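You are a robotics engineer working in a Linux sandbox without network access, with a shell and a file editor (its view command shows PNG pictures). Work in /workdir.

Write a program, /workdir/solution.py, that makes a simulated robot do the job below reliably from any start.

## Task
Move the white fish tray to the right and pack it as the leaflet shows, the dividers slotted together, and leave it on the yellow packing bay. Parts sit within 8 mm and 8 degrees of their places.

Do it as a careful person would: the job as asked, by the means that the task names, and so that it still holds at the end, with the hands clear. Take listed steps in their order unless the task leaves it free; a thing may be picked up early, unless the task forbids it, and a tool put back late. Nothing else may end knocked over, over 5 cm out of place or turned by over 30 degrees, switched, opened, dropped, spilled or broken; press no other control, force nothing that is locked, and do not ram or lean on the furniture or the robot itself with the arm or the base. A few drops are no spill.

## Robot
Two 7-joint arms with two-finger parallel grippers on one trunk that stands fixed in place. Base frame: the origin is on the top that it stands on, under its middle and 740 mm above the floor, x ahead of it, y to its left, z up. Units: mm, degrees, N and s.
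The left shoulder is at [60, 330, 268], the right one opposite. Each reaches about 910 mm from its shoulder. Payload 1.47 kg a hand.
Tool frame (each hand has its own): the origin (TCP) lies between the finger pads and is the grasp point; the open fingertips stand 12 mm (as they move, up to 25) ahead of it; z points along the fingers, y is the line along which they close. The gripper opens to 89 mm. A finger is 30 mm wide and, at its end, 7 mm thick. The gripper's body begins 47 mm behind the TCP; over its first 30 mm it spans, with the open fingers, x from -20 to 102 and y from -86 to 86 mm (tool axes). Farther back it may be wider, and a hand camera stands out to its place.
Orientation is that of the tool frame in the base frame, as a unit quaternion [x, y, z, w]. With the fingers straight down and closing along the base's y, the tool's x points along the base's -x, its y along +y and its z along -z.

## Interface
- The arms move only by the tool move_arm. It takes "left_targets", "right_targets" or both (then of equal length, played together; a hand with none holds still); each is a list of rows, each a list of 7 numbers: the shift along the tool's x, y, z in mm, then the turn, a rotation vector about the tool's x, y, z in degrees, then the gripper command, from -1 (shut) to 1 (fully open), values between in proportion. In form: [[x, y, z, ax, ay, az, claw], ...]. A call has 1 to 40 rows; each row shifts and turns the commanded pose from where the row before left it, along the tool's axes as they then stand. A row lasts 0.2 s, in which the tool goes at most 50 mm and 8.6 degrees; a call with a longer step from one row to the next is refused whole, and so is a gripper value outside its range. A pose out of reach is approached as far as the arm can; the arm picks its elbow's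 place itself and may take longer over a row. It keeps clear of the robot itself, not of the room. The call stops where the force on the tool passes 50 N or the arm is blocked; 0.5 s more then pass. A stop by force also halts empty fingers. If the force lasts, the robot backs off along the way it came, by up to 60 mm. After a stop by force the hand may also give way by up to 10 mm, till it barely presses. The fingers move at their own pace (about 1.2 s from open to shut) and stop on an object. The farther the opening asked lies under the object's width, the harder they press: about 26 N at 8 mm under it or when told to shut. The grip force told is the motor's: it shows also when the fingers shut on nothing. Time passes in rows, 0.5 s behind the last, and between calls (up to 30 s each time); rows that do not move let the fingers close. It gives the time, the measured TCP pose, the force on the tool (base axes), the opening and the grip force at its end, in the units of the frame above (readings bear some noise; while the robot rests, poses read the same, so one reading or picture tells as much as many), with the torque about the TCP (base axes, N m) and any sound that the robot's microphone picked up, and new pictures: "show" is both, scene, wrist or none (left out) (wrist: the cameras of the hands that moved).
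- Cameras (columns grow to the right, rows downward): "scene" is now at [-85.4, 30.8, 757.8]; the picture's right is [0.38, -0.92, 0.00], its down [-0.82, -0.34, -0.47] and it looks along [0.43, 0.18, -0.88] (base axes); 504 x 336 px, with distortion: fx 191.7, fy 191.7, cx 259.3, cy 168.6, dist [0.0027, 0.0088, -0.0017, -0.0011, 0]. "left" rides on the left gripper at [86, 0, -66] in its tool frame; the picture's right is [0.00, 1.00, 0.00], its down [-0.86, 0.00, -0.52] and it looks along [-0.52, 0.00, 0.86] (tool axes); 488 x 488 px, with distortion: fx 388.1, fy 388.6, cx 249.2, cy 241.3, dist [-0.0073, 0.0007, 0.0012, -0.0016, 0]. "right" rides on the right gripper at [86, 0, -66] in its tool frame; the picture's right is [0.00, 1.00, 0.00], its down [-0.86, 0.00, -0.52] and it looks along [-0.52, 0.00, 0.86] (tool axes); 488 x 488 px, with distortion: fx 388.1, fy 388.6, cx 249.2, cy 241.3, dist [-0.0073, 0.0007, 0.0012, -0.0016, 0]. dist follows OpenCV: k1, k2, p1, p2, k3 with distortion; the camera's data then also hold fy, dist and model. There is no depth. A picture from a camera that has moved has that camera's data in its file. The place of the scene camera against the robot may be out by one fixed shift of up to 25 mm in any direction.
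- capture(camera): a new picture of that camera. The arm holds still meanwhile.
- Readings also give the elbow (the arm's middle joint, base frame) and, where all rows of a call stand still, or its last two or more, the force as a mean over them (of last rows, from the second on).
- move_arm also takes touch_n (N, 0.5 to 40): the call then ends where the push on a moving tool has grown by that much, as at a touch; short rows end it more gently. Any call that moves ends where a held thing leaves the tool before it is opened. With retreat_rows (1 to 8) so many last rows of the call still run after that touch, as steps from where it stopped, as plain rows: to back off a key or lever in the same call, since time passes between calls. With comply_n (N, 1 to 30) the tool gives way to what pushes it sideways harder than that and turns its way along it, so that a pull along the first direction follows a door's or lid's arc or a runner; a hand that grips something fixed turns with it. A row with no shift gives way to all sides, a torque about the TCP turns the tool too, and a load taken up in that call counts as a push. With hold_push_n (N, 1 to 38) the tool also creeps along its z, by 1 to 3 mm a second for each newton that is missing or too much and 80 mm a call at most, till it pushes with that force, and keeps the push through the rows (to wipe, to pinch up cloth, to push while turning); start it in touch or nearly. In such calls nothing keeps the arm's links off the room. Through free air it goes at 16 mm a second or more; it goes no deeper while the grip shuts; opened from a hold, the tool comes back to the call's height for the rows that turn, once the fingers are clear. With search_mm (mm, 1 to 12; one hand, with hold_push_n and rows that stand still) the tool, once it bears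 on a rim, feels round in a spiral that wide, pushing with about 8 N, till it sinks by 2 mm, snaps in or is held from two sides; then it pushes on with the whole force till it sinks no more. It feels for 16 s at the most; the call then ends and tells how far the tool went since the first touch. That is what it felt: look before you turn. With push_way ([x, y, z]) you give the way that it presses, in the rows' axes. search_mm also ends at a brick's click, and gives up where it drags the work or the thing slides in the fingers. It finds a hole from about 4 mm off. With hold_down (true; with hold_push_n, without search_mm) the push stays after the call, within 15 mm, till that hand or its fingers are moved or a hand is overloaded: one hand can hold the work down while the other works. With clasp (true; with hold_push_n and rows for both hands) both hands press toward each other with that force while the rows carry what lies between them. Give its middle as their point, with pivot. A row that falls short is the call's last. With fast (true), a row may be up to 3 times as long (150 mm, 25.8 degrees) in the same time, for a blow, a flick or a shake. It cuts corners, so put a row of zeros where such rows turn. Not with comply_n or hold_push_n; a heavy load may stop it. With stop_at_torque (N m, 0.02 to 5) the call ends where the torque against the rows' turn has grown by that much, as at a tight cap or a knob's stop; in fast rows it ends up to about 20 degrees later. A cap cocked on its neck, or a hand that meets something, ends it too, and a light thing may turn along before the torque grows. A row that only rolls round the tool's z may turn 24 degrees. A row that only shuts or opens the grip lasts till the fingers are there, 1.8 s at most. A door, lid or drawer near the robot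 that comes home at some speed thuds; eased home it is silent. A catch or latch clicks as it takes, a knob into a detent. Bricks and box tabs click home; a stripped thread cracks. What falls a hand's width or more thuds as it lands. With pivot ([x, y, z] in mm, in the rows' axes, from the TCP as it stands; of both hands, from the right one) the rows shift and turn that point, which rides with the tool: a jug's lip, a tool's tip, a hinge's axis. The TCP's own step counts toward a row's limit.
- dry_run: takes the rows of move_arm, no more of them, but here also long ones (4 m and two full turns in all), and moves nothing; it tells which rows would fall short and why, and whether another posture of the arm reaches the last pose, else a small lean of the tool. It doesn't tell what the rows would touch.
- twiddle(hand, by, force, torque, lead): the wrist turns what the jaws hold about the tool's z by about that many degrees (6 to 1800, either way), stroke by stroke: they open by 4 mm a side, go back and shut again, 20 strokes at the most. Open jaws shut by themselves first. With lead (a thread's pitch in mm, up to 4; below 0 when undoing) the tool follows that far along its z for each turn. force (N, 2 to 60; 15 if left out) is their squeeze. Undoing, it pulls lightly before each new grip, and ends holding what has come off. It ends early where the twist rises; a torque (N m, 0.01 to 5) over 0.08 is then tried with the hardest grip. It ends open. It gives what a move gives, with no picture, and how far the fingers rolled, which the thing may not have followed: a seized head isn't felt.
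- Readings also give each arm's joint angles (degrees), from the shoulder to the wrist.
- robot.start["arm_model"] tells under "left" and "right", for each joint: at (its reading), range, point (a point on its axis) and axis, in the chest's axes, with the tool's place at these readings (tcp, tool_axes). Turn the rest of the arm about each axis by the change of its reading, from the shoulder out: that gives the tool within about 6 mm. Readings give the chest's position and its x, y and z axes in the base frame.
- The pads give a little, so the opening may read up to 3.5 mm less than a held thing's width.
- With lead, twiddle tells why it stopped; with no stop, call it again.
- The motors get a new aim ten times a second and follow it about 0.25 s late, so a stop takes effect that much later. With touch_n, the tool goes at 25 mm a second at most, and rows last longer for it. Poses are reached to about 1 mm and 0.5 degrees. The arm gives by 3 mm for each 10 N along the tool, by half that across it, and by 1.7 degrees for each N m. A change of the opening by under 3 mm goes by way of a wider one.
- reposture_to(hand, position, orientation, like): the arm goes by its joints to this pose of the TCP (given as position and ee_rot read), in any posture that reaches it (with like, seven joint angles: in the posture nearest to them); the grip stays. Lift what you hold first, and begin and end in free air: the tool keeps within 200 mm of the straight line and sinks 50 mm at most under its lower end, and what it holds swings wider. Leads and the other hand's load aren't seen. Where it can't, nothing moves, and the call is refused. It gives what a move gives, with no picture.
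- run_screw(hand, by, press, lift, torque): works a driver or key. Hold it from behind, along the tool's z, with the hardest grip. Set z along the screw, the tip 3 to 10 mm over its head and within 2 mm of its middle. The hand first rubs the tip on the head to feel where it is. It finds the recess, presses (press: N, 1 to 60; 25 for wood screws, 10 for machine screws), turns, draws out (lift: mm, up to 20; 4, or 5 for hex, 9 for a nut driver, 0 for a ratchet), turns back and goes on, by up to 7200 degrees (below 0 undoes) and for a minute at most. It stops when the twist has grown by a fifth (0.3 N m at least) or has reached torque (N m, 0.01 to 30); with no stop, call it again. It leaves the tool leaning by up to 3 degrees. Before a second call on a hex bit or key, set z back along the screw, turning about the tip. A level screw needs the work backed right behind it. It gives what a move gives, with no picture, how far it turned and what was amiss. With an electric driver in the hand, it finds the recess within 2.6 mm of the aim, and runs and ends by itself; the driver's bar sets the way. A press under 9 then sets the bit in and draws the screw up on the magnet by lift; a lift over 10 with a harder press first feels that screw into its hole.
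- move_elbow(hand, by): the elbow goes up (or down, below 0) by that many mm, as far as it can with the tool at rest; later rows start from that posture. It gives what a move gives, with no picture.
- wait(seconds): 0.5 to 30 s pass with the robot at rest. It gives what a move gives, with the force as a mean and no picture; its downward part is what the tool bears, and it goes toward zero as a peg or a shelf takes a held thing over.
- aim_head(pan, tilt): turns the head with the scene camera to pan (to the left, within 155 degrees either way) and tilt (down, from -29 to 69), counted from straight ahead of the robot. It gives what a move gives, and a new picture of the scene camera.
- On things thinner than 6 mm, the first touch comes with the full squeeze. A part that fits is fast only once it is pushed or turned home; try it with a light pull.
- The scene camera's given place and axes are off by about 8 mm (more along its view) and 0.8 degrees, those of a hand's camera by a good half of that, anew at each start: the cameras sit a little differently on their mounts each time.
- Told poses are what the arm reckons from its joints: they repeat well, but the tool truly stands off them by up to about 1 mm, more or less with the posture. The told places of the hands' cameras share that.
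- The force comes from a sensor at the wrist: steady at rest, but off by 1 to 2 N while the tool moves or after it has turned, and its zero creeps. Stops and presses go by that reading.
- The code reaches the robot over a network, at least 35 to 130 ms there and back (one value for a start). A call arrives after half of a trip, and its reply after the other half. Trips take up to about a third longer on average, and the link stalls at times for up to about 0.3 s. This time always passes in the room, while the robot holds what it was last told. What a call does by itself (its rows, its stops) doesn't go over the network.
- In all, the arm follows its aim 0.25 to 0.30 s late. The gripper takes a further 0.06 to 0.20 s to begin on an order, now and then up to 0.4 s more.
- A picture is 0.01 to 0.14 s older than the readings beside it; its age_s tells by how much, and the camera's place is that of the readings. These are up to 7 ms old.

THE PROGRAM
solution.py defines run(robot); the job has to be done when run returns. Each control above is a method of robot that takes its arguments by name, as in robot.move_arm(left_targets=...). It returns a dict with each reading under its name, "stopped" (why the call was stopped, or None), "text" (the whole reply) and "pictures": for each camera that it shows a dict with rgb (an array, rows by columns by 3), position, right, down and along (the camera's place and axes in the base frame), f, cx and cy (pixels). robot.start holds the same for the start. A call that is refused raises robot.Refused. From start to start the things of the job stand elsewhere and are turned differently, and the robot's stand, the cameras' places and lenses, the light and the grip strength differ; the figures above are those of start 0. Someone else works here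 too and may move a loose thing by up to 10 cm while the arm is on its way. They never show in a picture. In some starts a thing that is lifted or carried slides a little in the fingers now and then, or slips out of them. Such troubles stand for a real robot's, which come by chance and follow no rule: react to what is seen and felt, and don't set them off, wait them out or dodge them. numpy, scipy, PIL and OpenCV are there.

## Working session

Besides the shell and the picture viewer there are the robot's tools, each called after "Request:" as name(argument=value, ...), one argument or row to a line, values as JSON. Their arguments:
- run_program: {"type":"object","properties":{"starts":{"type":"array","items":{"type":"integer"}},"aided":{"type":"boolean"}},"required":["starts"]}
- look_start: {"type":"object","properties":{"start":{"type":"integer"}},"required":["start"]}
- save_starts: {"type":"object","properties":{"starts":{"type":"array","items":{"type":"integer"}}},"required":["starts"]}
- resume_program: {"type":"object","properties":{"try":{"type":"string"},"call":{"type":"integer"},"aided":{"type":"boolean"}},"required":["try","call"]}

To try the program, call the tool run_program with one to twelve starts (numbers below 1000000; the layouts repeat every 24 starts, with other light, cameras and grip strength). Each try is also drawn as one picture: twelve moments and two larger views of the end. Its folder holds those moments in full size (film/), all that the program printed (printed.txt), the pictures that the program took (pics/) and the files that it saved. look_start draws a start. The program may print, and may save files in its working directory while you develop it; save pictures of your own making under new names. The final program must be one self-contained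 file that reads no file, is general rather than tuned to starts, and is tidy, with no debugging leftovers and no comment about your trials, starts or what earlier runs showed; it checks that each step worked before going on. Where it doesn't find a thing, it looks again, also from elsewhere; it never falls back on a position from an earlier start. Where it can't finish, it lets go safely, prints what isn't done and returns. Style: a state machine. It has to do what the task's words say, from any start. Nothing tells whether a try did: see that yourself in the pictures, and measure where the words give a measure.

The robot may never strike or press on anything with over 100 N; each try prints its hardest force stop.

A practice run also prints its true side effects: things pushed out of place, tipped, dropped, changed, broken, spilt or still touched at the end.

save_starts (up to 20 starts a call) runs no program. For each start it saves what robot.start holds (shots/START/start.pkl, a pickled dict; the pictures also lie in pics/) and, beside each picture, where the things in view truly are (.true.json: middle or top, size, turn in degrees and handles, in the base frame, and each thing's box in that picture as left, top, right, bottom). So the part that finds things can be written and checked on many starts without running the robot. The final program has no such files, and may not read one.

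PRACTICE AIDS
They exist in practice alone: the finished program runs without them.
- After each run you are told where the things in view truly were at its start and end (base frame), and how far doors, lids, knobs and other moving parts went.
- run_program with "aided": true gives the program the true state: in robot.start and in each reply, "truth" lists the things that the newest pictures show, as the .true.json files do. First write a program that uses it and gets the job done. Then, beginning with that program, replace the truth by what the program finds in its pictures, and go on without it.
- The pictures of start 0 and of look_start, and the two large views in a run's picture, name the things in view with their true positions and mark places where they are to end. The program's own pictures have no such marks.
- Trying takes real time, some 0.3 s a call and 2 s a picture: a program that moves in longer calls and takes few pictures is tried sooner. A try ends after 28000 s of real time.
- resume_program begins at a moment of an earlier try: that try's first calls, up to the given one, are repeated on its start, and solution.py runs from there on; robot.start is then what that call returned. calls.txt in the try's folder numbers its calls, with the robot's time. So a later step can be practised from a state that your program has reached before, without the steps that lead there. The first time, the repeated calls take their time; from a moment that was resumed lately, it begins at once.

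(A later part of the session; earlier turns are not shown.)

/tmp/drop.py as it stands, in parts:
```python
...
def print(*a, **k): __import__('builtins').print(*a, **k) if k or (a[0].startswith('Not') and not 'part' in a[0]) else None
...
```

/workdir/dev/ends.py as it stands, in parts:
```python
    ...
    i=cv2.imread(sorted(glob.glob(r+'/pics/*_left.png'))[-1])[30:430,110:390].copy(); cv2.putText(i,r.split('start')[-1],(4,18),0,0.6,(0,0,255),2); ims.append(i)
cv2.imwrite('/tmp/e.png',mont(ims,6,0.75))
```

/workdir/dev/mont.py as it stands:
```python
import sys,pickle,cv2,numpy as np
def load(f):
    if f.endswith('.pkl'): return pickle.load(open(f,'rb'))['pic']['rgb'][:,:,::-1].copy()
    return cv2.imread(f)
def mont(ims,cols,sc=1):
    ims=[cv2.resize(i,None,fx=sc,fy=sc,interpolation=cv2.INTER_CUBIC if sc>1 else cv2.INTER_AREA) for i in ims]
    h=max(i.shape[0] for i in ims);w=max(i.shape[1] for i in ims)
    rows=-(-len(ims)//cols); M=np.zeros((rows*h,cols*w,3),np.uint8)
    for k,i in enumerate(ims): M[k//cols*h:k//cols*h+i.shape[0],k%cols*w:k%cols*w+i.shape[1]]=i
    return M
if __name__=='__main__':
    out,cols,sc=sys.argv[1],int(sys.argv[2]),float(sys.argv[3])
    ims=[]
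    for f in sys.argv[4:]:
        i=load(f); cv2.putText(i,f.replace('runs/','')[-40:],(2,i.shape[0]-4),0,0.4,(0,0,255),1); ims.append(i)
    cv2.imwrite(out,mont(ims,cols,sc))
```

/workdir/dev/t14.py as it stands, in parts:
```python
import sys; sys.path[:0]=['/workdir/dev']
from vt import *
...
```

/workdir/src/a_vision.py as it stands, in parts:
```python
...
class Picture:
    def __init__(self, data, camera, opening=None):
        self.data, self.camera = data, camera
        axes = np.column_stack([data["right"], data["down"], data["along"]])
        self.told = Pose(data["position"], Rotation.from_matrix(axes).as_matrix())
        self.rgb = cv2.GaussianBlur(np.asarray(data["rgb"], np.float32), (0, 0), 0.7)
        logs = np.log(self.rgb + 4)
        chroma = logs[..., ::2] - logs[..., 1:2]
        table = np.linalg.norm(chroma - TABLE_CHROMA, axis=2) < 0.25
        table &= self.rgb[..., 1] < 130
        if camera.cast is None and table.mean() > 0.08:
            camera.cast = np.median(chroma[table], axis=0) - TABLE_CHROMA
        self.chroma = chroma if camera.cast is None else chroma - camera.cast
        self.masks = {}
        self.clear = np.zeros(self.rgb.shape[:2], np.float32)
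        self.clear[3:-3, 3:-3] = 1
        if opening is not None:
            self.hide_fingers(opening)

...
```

Request:
run_program(
  starts=[408,409,410,411,412,413,414,415,416,417,418,419],
)

```text
start 408: the program ran to its end; ended at 494 s after 276 calls; force stops 0; side effects: none; picture: runs/032_start408/film.png
truly, at the start (base frame, mm): yellow packing bay top [315.0, 275.0, 0.0], turned 90.0 degrees; white fish tray middle [318.0, -71.0, 55.0], turned -171.0 degrees; long divider middle [336.0, 452.0, 35.0], turned -177.0 degrees; short divider middle [335.0, 505.0, 41.0], turned -180.0 degrees; short divider middle [335.0, 539.0, 41.0], turned -180.0 degrees; salmon portion middle [475.0, 602.0, 15.0], turned 172.0 degrees; cod portion middle [322.0, 745.0, 15.0], turned -170.0 degrees; small ice pack middle [459.0, 733.0, 12.0], turned 160.0 degrees; salmon portion middle [177.0, 612.0, 15.0], turned -178.0 degrees; cod portion middle [340.0, 609.0, 15.0], turned -168.0 degrees; small ice pack middle [183.0, 740.0, 12.0], turned -176.0 degrees; leaflet middle [2.0, 650.0, 133.0], turned 91.0 degrees
truly, at the end (base frame, mm): white fish tray middle [341.0, 277.0, 55.0], turned 180.0 degrees; long divider middle [342.0, 276.0, 56.0], turned 180.0 degrees; short divider middle [400.0, 276.0, 56.0], turned -90.0 degrees; short divider middle [283.0, 276.0, 56.0], turned -89.0 degrees; salmon portion middle [457.0, 222.0, 36.0], turned 179.0 degrees; cod portion middle [458.0, 334.0, 36.0], turned 179.0 degrees; small ice pack middle [340.0, 221.0, 33.0], turned 180.0 degrees; salmon portion middle [225.0, 336.0, 36.0], turned -180.0 degrees; cod portion middle [223.0, 221.0, 36.0], turned 179.0 degrees; small ice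 pack middle [340.0, 335.0, 33.0], turned 180.0 degrees
pick: the fingers have no room beside the salmon portion

start 409: the program ran to its end; ended at 467 s after 256 calls; force stops 0; side effects: none; picture: runs/032_start409/film.png
truly, at the start (base frame, mm): yellow packing bay top [315.0, 275.0, 0.0], turned 90.0 degrees; white fish tray middle [288.0, -43.0, 55.0], turned -165.0 degrees; long divider middle [335.0, 471.0, 41.0], turned -180.0 degrees; short divider middle [335.0, 505.0, 41.0], turned -180.0 degrees; short divider middle [335.0, 539.0, 41.0], turned -180.0 degrees; salmon portion middle [452.0, 601.0, 15.0], turned 175.0 degrees; cod portion middle [337.0, 718.0, 15.0], turned 175.0 degrees; small ice pack middle [461.0, 692.0, 12.0], turned 174.0 degrees; salmon portion middle [189.0, 593.0, 15.0], turned -169.0 degrees; cod portion middle [317.0, 635.0, 15.0], turned 177.0 degrees; small ice pack middle [212.0, 726.0, 12.0], turned -175.0 degrees; leaflet middle [1.0, 631.0, 133.0], turned 88.0 degrees
truly, at the end (base frame, mm): white fish tray middle [341.0, 276.0, 55.0], turned -180.0 degrees; long divider middle [342.0, 277.0, 56.0], turned -180.0 degrees; short divider middle [400.0, 277.0, 56.0], turned -90.0 degrees; short divider middle [284.0, 277.0, 56.0], turned -89.0 degrees; salmon portion middle [459.0, 221.0, 36.0], turned -179.0 degrees; cod portion middle [223.0, 220.0, 36.0], turned 180.0 degrees; small ice pack middle [341.0, 221.0, 33.0], turned -180.0 degrees; salmon portion middle [224.0, 334.0, 36.0], turned -180.0 degrees; cod portion middle [457.0, 333.0, 36.0], turned -179.0 degrees; small ice pack middle [341.0, 334.0, 33.0], turned 180.0 degrees
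pick: the fingers have no room beside the salmon portion

start 410: the program ran to its end; ended at 471 s after 261 calls; force stops 0; side effects: none; picture: runs/032_start410/film.png
truly, at the start (base frame, mm): yellow packing bay top [365.0, 225.0, 0.0], turned 90.0 degrees; white fish tray middle [290.0, -37.0, 55.0], turned 163.0 degrees; long divider middle [380.0, 395.0, 35.0], turned -179.0 degrees; short divider middle [385.0, 455.0, 41.0], turned -180.0 degrees; short divider middle [385.0, 489.0, 41.0], turned -180.0 degrees; salmon portion middle [533.0, 555.0, 15.0], turned -178.0 degrees; cod portion middle [374.0, 650.0, 15.0], turned 179.0 degrees; small ice pack middle [508.0, 693.0, 12.0], turned 162.0 degrees; salmon portion middle [254.0, 562.0, 15.0], turned -175.0 degrees; cod portion middle [381.0, 563.0, 15.0], turned 177.0 degrees; small ice pack middle [257.0, 685.0, 12.0], turned 178.0 degrees; leaflet middle [69.0, 607.0, 133.0], turned 86.0 degrees
truly, at the end (base frame, mm): white fish tray middle [365.0, 227.0, 55.0], turned 180.0 degrees; long divider middle [365.0, 226.0, 56.0], turned 180.0 degrees; short divider middle [423.0, 226.0, 56.0], turned -90.0 degrees; short divider middle [307.0, 227.0, 56.0], turned -90.0 degrees; salmon portion middle [481.0, 169.0, 36.0], turned 179.0 degrees; cod portion middle [248.0, 168.0, 36.0], turned 180.0 degrees; small ice pack middle [364.0, 169.0, 33.0], turned -180.0 degrees; salmon portion middle [247.0, 281.0, 36.0], turned 179.0 degrees; cod portion middle [482.0, 284.0, 36.0], turned 180.0 degrees; small ice pack middle [364.0, 284.0, 33.0], turned -180.0 degrees

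start 411: the program ran to its end; ended at 468 s after 258 calls; force stops 0; side effects: none; picture: runs/032_start411/film.png
truly, at the start (base frame, mm): yellow packing bay top [315.0, 275.0, 0.0], turned 90.0 degrees; white fish tray middle [301.0, 62.0, 55.0], turned -168.0 degrees; long divider middle [335.0, 471.0, 41.0], turned -180.0 degrees; short divider middle [335.0, 505.0, 41.0], turned -180.0 degrees; short divider middle [335.0, 539.0, 41.0], turned -180.0 degrees; salmon portion middle [486.0, 612.0, 15.0], turned 168.0 degrees; cod portion middle [334.0, 737.0, 15.0], turned 167.0 degrees; small ice pack middle [482.0, 705.0, 12.0], turned 178.0 degrees; salmon portion middle [189.0, 606.0, 15.0], turned 173.0 degrees; cod portion middle [318.0, 606.0, 15.0], turned -179.0 degrees; small ice pack middle [203.0, 714.0, 12.0], turned -143.0 degrees; leaflet middle [1.0, 665.0, 133.0], turned 96.0 degrees
truly, at the end (base frame, mm): white fish tray middle [341.0, 276.0, 55.0], turned 180.0 degrees; long divider middle [342.0, 276.0, 56.0], turned 180.0 degrees; short divider middle [401.0, 276.0, 56.0], turned -90.0 degrees; short divider middle [283.0, 275.0, 56.0], turned -90.0 degrees; salmon portion middle [458.0, 219.0, 36.0], turned 180.0 degrees; cod portion middle [223.0, 221.0, 36.0], turned 180.0 degrees; small ice pack middle [340.0, 220.0, 33.0], turned -180.0 degrees; salmon portion middle [225.0, 334.0, 36.0], turned 178.0 degrees; cod portion middle [457.0, 332.0, 36.0], turned -180.0 degrees; small ice pack middle [341.0, 333.0, 33.0], turned -180.0 degrees
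pick: the fingers missed the cod portion

start 412: the program ran to its end; ended at 459 s after 256 calls; force stops 0; side effects: none; picture: runs/032_start412/film.png
truly, at the start (base frame, mm): yellow packing bay top [315.0, 275.0, 0.0], turned 90.0 degrees; white fish tray middle [335.0, 68.0, 55.0], turned 178.0 degrees; long divider middle [341.0, 453.0, 35.0], turned -179.0 degrees; short divider middle [335.0, 505.0, 41.0], turned -180.0 degrees; short divider middle [335.0, 539.0, 41.0], turned -180.0 degrees; salmon portion middle [460.0, 605.0, 15.0], turned 177.0 degrees; cod portion middle [338.0, 735.0, 15.0], turned -167.0 degrees; small ice pack middle [480.0, 724.0, 12.0], turned 159.0 degrees; salmon portion middle [191.0, 609.0, 15.0], turned -179.0 degrees; cod portion middle [325.0, 625.0, 15.0], turned -177.0 degrees; small ice pack middle [195.0, 719.0, 12.0], turned -160.0 degrees; leaflet middle [1.0, 664.0, 133.0], turned 97.0 degrees
truly, at the end (base frame, mm): white fish tray middle [342.0, 276.0, 55.0], turned -180.0 degrees; long divider middle [342.0, 276.0, 56.0], turned -180.0 degrees; short divider middle [400.0, 276.0, 56.0], turned -90.0 degrees; short divider middle [283.0, 276.0, 56.0], turned -90.0 degrees; salmon portion middle [459.0, 220.0, 36.0], turned -180.0 degrees; cod portion middle [223.0, 220.0, 36.0], turned -180.0 degrees; small ice pack middle [343.0, 331.0, 33.0], turned 180.0 degrees; salmon portion middle [225.0, 332.0, 36.0], turned -180.0 degrees; cod portion middle [461.0, 333.0, 36.0], turned -180.0 degrees; small ice pack middle [342.0, 219.0, 33.0], turned -180.0 degrees

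start 413: the program ran to its end; ended at 433 s after 240 calls; force stops 0; side effects: none; picture: runs/032_start413/film.png
truly, at the start (base frame, mm): yellow packing bay top [365.0, 275.0, 0.0], turned 90.0 degrees; white fish tray middle [336.0, -58.0, 55.0], turned -164.0 degrees; long divider middle [385.0, 471.0, 41.0], turned -180.0 degrees; short divider middle [385.0, 505.0, 41.0], turned -180.0 degrees; short divider middle [385.0, 539.0, 41.0], turned -180.0 degrees; salmon portion middle [515.0, 614.0, 15.0], turned -177.0 degrees; cod portion middle [372.0, 726.0, 15.0], turned 171.0 degrees; small ice pack middle [528.0, 722.0, 12.0], turned 155.0 degrees; salmon portion middle [233.0, 610.0, 15.0], turned -180.0 degrees; cod portion middle [361.0, 602.0, 15.0], turned 180.0 degrees; small ice pack middle [230.0, 731.0, 12.0], turned 170.0 degrees
truly, at the end (base frame, mm): yellow packing bay top [365.0, 275.0, 0.0], turned 90.0 degrees; white fish tray middle [365.0, 278.0, 55.0], turned 180.0 degrees; long divider middle [367.0, 278.0, 56.0], turned 180.0 degrees; short divider middle [309.0, 278.0, 56.0], turned -90.0 degrees; short divider middle [425.0, 278.0, 56.0], turned -90.0 degrees; salmon portion middle [482.0, 221.0, 36.0], turned 180.0 degrees; cod portion middle [248.0, 222.0, 36.0], turned 180.0 degrees; small ice pack middle [368.0, 336.0, 33.0], turned -180.0 degrees; salmon portion middle [249.0, 336.0, 36.0], turned -180.0 degrees; cod portion middle [483.0, 334.0, 36.0], turned -180.0 degrees; small ice pack middle [367.0, 222.0, 33.0], turned 179.0 degrees

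start 414: the program ran to its end; ended at 450 s after 258 calls; force stops 0; side effects: none; picture: runs/032_start414/film.png
truly, at the start (base frame, mm): yellow packing bay top [315.0, 275.0, 0.0], turned 90.0 degrees; white fish tray middle [272.0, 78.0, 55.0], turned -176.0 degrees; long divider middle [333.0, 449.0, 35.0], turned -176.0 degrees; short divider middle [335.0, 505.0, 41.0], turned -180.0 degrees; short divider middle [335.0, 539.0, 41.0], turned -180.0 degrees; salmon portion middle [480.0, 596.0, 15.0], turned 168.0 degrees; cod portion middle [323.0, 720.0, 15.0], turned -178.0 degrees; small ice pack middle [479.0, 701.0, 12.0], turned 154.0 degrees; salmon portion middle [203.0, 606.0, 15.0], turned -178.0 degrees; cod portion middle [321.0, 599.0, 15.0], turned -177.0 degrees; small ice pack middle [203.0, 729.0, 12.0], turned -180.0 degrees; leaflet middle [9.0, 614.0, 133.0], turned 85.0 degrees
truly, at the end (base frame, mm): white fish tray middle [341.0, 276.0, 55.0], turned -180.0 degrees; long divider middle [341.0, 277.0, 56.0], turned -180.0 degrees; short divider middle [399.0, 278.0, 56.0], turned -90.0 degrees; short divider middle [282.0, 277.0, 56.0], turned -90.0 degrees; salmon portion middle [458.0, 221.0, 36.0], turned -180.0 degrees; cod portion middle [224.0, 220.0, 36.0], turned 179.0 degrees; small ice pack middle [341.0, 221.0, 33.0], turned -179.0 degrees; salmon portion middle [224.0, 333.0, 36.0], turned -179.0 degrees; cod portion middle [458.0, 334.0, 36.0], turned -180.0 degrees; small ice pack middle [342.0, 333.0, 33.0], turned 180.0 degrees

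start 415: the program ran to its end; ended at 1428 s after 756 calls; force stops 0; side effects: none; picture: runs/032_start415/film.png
truly, at the start (base frame, mm): yellow packing bay top [365.0, 275.0, 0.0], turned 90.0 degrees; white fish tray middle [289.0, 11.0, 55.0], turned 165.0 degrees; long divider middle [385.0, 471.0, 41.0], turned -180.0 degrees; short divider middle [385.0, 505.0, 41.0], turned -180.0 degrees; short divider middle [385.0, 539.0, 41.0], turned -180.0 degrees; salmon portion middle [526.0, 616.0, 15.0], turned 177.0 degrees; cod portion middle [377.0, 738.0, 15.0], turned 150.0 degrees; small ice pack middle [533.0, 721.0, 12.0], turned -179.0 degrees; salmon portion middle [256.0, 612.0, 15.0], turned 175.0 degrees; cod portion middle [407.0, 614.0, 15.0], turned -176.0 degrees; small ice pack middle [238.0, 701.0, 12.0], turned -167.0 degrees; leaflet middle [56.0, 628.0, 133.0], turned 92.0 degrees
truly, at the end (base frame, mm): white fish tray middle [367.0, 277.0, 55.0], turned 179.0 degrees; long divider middle [367.0, 278.0, 56.0], turned 179.0 degrees; short divider middle [425.0, 277.0, 56.0], turned -91.0 degrees; short divider middle [309.0, 279.0, 56.0], turned -91.0 degrees; salmon portion middle [484.0, 218.0, 36.0], turned 180.0 degrees; cod portion middle [481.0, 344.0, 36.0], turned -179.0 degrees; small ice pack middle [370.0, 342.0, 33.0], turned 179.0 degrees; salmon portion middle [253.0, 338.0, 36.0], turned 178.0 degrees; cod portion middle [246.0, 222.0, 36.0], turned 178.0 degrees; small ice pack middle [366.0, 222.0, 33.0], turned 179.0 degrees
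lay_in: stopped in row 9 (left hand): the held thing left the tool; the commanded pose is now the measured one
search_table: no cod portion is to be seen, unless the tray hides it
search_table: no cod portion is to be seen, unless the tray hides it
search_table: no cod portion is to be seen, unless the tray hides it
search_table: no cod portion is to be seen, unless the tray hides it
search_table: no cod portion is to be seen, unless the tray hides it
search_table: no cod portion is to be seen, unless the tray hides it
lay_in: stopped in row 10 (left hand): the held thing left the tool; the commanded pose is now the measured one
Not done: part 5 (ice pack) is not in its place
Not done: part 8 (cod portion) is not in its place

start 416: the program ran to its end; ended at 581 s after 320 calls; force stops 0; side effects: none; picture: runs/032_start416/film.png
truly, at the start (base frame, mm): yellow packing bay top [365.0, 225.0, 0.0], turned 90.0 degrees; white fish tray middle [262.0, -82.0, 55.0], turned -179.0 degrees; long divider middle [416.0, 398.0, 35.0], turned -173.0 degrees; short divider middle [385.0, 455.0, 41.0], turned -180.0 degrees; short divider middle [385.0, 489.0, 41.0], turned -180.0 degrees; salmon portion middle [509.0, 547.0, 15.0], turned 172.0 degrees; cod portion middle [392.0, 656.0, 15.0], turned -180.0 degrees; small ice pack middle [535.0, 642.0, 12.0], turned 169.0 degrees; salmon portion middle [249.0, 544.0, 15.0], turned -168.0 degrees; cod portion middle [392.0, 577.0, 15.0], turned 179.0 degrees; small ice pack middle [252.0, 631.0, 12.0], turned 179.0 degrees; leaflet middle [45.0, 617.0, 133.0], turned 85.0 degrees
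truly, at the end (base frame, mm): white fish tray middle [365.0, 226.0, 55.0], turned -180.0 degrees; long divider middle [367.0, 226.0, 56.0], turned -180.0 degrees; short divider middle [425.0, 226.0, 56.0], turned -90.0 degrees; short divider middle [308.0, 226.0, 56.0], turned -90.0 degrees; salmon portion middle [481.0, 171.0, 36.0], turned 179.0 degrees; cod portion middle [247.0, 170.0, 36.0], turned 179.0 degrees; small ice pack middle [364.0, 284.0, 33.0], turned 180.0 degrees; salmon portion middle [248.0, 282.0, 36.0], turned 180.0 degrees; cod portion middle [480.0, 285.0, 36.0], turned -179.0 degrees; small ice pack middle [365.0, 171.0, 33.0], turned 179.0 degrees
pick: stopped in row 5 (left hand): the held thing left the tool; the commanded pose is now the measured one
pick: stopped in row 5 (left hand): the held thing left the tool; the commanded pose is now the measured one
pick: stopped in row 2 (left hand): the held thing left the tool; the commanded pose is now the measured one

start 417: the program ran to its end; ended at 534 s after 300 calls; force stops 0; side effects: none; picture: runs/032_start417/film.png
truly, at the start (base frame, mm): yellow packing bay top [365.0, 275.0, 0.0], turned 90.0 degrees; white fish tray middle [306.0, -11.0, 55.0], turned -161.0 degrees; long divider middle [377.0, 454.0, 35.0], turned -180.0 degrees; short divider middle [385.0, 505.0, 41.0], turned -180.0 degrees; short divider middle [385.0, 539.0, 41.0], turned -180.0 degrees; salmon portion middle [499.0, 591.0, 15.0], turned 171.0 degrees; cod portion middle [387.0, 711.0, 15.0], turned 177.0 degrees; small ice pack middle [525.0, 692.0, 12.0], turned -163.0 degrees; salmon portion middle [260.0, 611.0, 15.0], turned 176.0 degrees; cod portion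 middle [380.0, 610.0, 15.0], turned -177.0 degrees; small ice pack middle [254.0, 705.0, 12.0], turned -157.0 degrees; leaflet middle [47.0, 649.0, 133.0], turned 84.0 degrees
truly, at the end (base frame, mm): yellow packing bay top [365.0, 275.0, 0.0], turned 90.0 degrees; white fish tray middle [366.0, 277.0, 55.0], turned 180.0 degrees; long divider middle [367.0, 277.0, 56.0], turned 180.0 degrees; short divider middle [425.0, 277.0, 56.0], turned -90.0 degrees; short divider middle [308.0, 277.0, 56.0], turned -90.0 degrees; salmon portion middle [483.0, 223.0, 36.0], turned 180.0 degrees; cod portion middle [247.0, 221.0, 36.0], turned 180.0 degrees; small ice pack middle [366.0, 335.0, 33.0], turned 179.0 degrees; salmon portion middle [249.0, 334.0, 36.0], turned 180.0 degrees; cod portion middle [482.0, 334.0, 36.0], turned 180.0 degrees; small ice pack middle [365.0, 222.0, 33.0], turned 179.0 degrees
pick: the fingers have no room beside the cod portion

start 418: the program ran to its end; ended at 910 s after 485 calls; force stops 0; side effects: none; picture: runs/032_start418/film.png
truly, at the start (base frame, mm): yellow packing bay top [365.0, 275.0, 0.0], turned 90.0 degrees; white fish tray middle [332.0, 53.0, 55.0], turned -164.0 degrees; long divider middle [380.0, 450.0, 35.0], turned 176.0 degrees; short divider middle [385.0, 505.0, 41.0], turned -180.0 degrees; short divider middle [385.0, 539.0, 41.0], turned -180.0 degrees; salmon portion middle [517.0, 596.0, 15.0], turned 168.0 degrees; cod portion middle [375.0, 697.0, 15.0], turned -173.0 degrees; small ice pack middle [526.0, 715.0, 12.0], turned 161.0 degrees; salmon portion middle [260.0, 600.0, 15.0], turned -172.0 degrees; cod portion middle [383.0, 613.0, 15.0], turned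 -180.0 degrees; small ice pack middle [250.0, 695.0, 12.0], turned -177.0 degrees; leaflet middle [85.0, 658.0, 133.0], turned 91.0 degrees
truly, at the end (base frame, mm): yellow packing bay top [365.0, 275.0, 0.0], turned 90.0 degrees; white fish tray middle [365.0, 277.0, 55.0], turned -180.0 degrees; long divider middle [363.0, 278.0, 56.0], turned -180.0 degrees; short divider middle [422.0, 278.0, 56.0], turned -90.0 degrees; short divider middle [304.0, 278.0, 56.0], turned -89.0 degrees; salmon portion middle [480.0, 221.0, 36.0], turned 180.0 degrees; cod portion middle [246.0, 219.0, 36.0], turned -180.0 degrees; small ice pack middle [363.0, 333.0, 33.0], turned -179.0 degrees; salmon portion middle [248.0, 331.0, 36.0], turned -179.0 degrees; cod portion middle [482.0, 333.0, 36.0], turned 180.0 degrees; small ice pack middle [364.0, 220.0, 33.0], turned -180.0 degrees
pick: stopped in row 5 (left hand): the held thing left the tool; the commanded pose is now the measured one
pick: the fingers missed the long divider
pick: the fingers missed the long divider
pick: the fingers missed the long divider
pick: the fingers have no room beside the cod portion

start 419: the program ran to its end; ended at 608 s after 317 calls; force stops 0; side effects: none; picture: runs/032_start419/film.png
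truly, at the start (base frame, mm): yellow packing bay top [315.0, 275.0, 0.0], turned 90.0 degrees; white fish tray middle [332.0, -31.0, 55.0], turned -177.0 degrees; long divider middle [335.0, 471.0, 41.0], turned -180.0 degrees; short divider middle [335.0, 505.0, 41.0], turned -180.0 degrees; short divider middle [335.0, 539.0, 41.0], turned -180.0 degrees; salmon portion middle [483.0, 604.0, 15.0], turned -164.0 degrees; cod portion middle [329.0, 713.0, 15.0], turned -158.0 degrees; small ice pack middle [480.0, 727.0, 12.0], turned 179.0 degrees; salmon portion middle [185.0, 607.0, 15.0], turned -176.0 degrees; cod portion middle [355.0, 609.0, 15.0], turned -176.0 degrees; small ice pack middle [192.0, 711.0, 12.0], turned 170.0 degrees; leaflet middle [20.0, 661.0, 133.0], turned 90.0 degrees
truly, at the end (base frame, mm): white fish tray middle [341.0, 277.0, 55.0], turned 180.0 degrees; long divider middle [342.0, 276.0, 56.0], turned 180.0 degrees; short divider middle [401.0, 276.0, 56.0], turned -90.0 degrees; short divider middle [283.0, 277.0, 56.0], turned -90.0 degrees; salmon portion middle [458.0, 223.0, 36.0], turned -180.0 degrees; cod portion middle [223.0, 224.0, 36.0], turned 179.0 degrees; small ice pack middle [342.0, 334.0, 33.0], turned -180.0 degrees; salmon portion middle [223.0, 334.0, 36.0], turned -180.0 degrees; cod portion middle [458.0, 334.0, 36.0], turned -180.0 degrees; small ice pack middle [341.0, 221.0, 33.0], turned 180.0 degrees
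pick: stopped in row 5 (left hand): the held thing left the tool; the commanded pose is now the measured one
pick: stopped in row 4 (left hand): the held thing left the tool; the commanded pose is now the measured one
pick: stopped in row 5 (left hand): the held thing left the tool; the commanded pose is now the measured one
pick: the fingers missed the cod portion
```

```bash
cd /workdir && cat > dev/tops.py <<'E'
"""usage: tops.py run from [to]: the inspection views of an unaided run"""
import sys,glob,json,cv2,numpy as np; sys.path[:0]=['/workdir/dev']
from mont import mont
ims=[]
for f in sorted(glob.glob(f'/workdir/runs/{sys.argv[1]}/pics/*_left.json')):
    n=int(f.split('/')[-1][:-10]); d=json.load(open(f))
    if int(sys.argv[2])<=n<=int((sys.argv+[9999])[3]) and abs(d['position'][2]-513)<4 and abs(d['along'][0]+.158)<.01:
        i=cv2.imread(f[:-4]+'png')[30:430,0:400].copy(); cv2.putText(i,str(n),(4,28),0,1,(0,0,255),2); ims.append(i)
print(len(ims)); cv2.imwrite('/tmp/e.png',mont(ims,7,0.5))
E
python3 dev/tops.py 032_start415 195
```

```text
25
```

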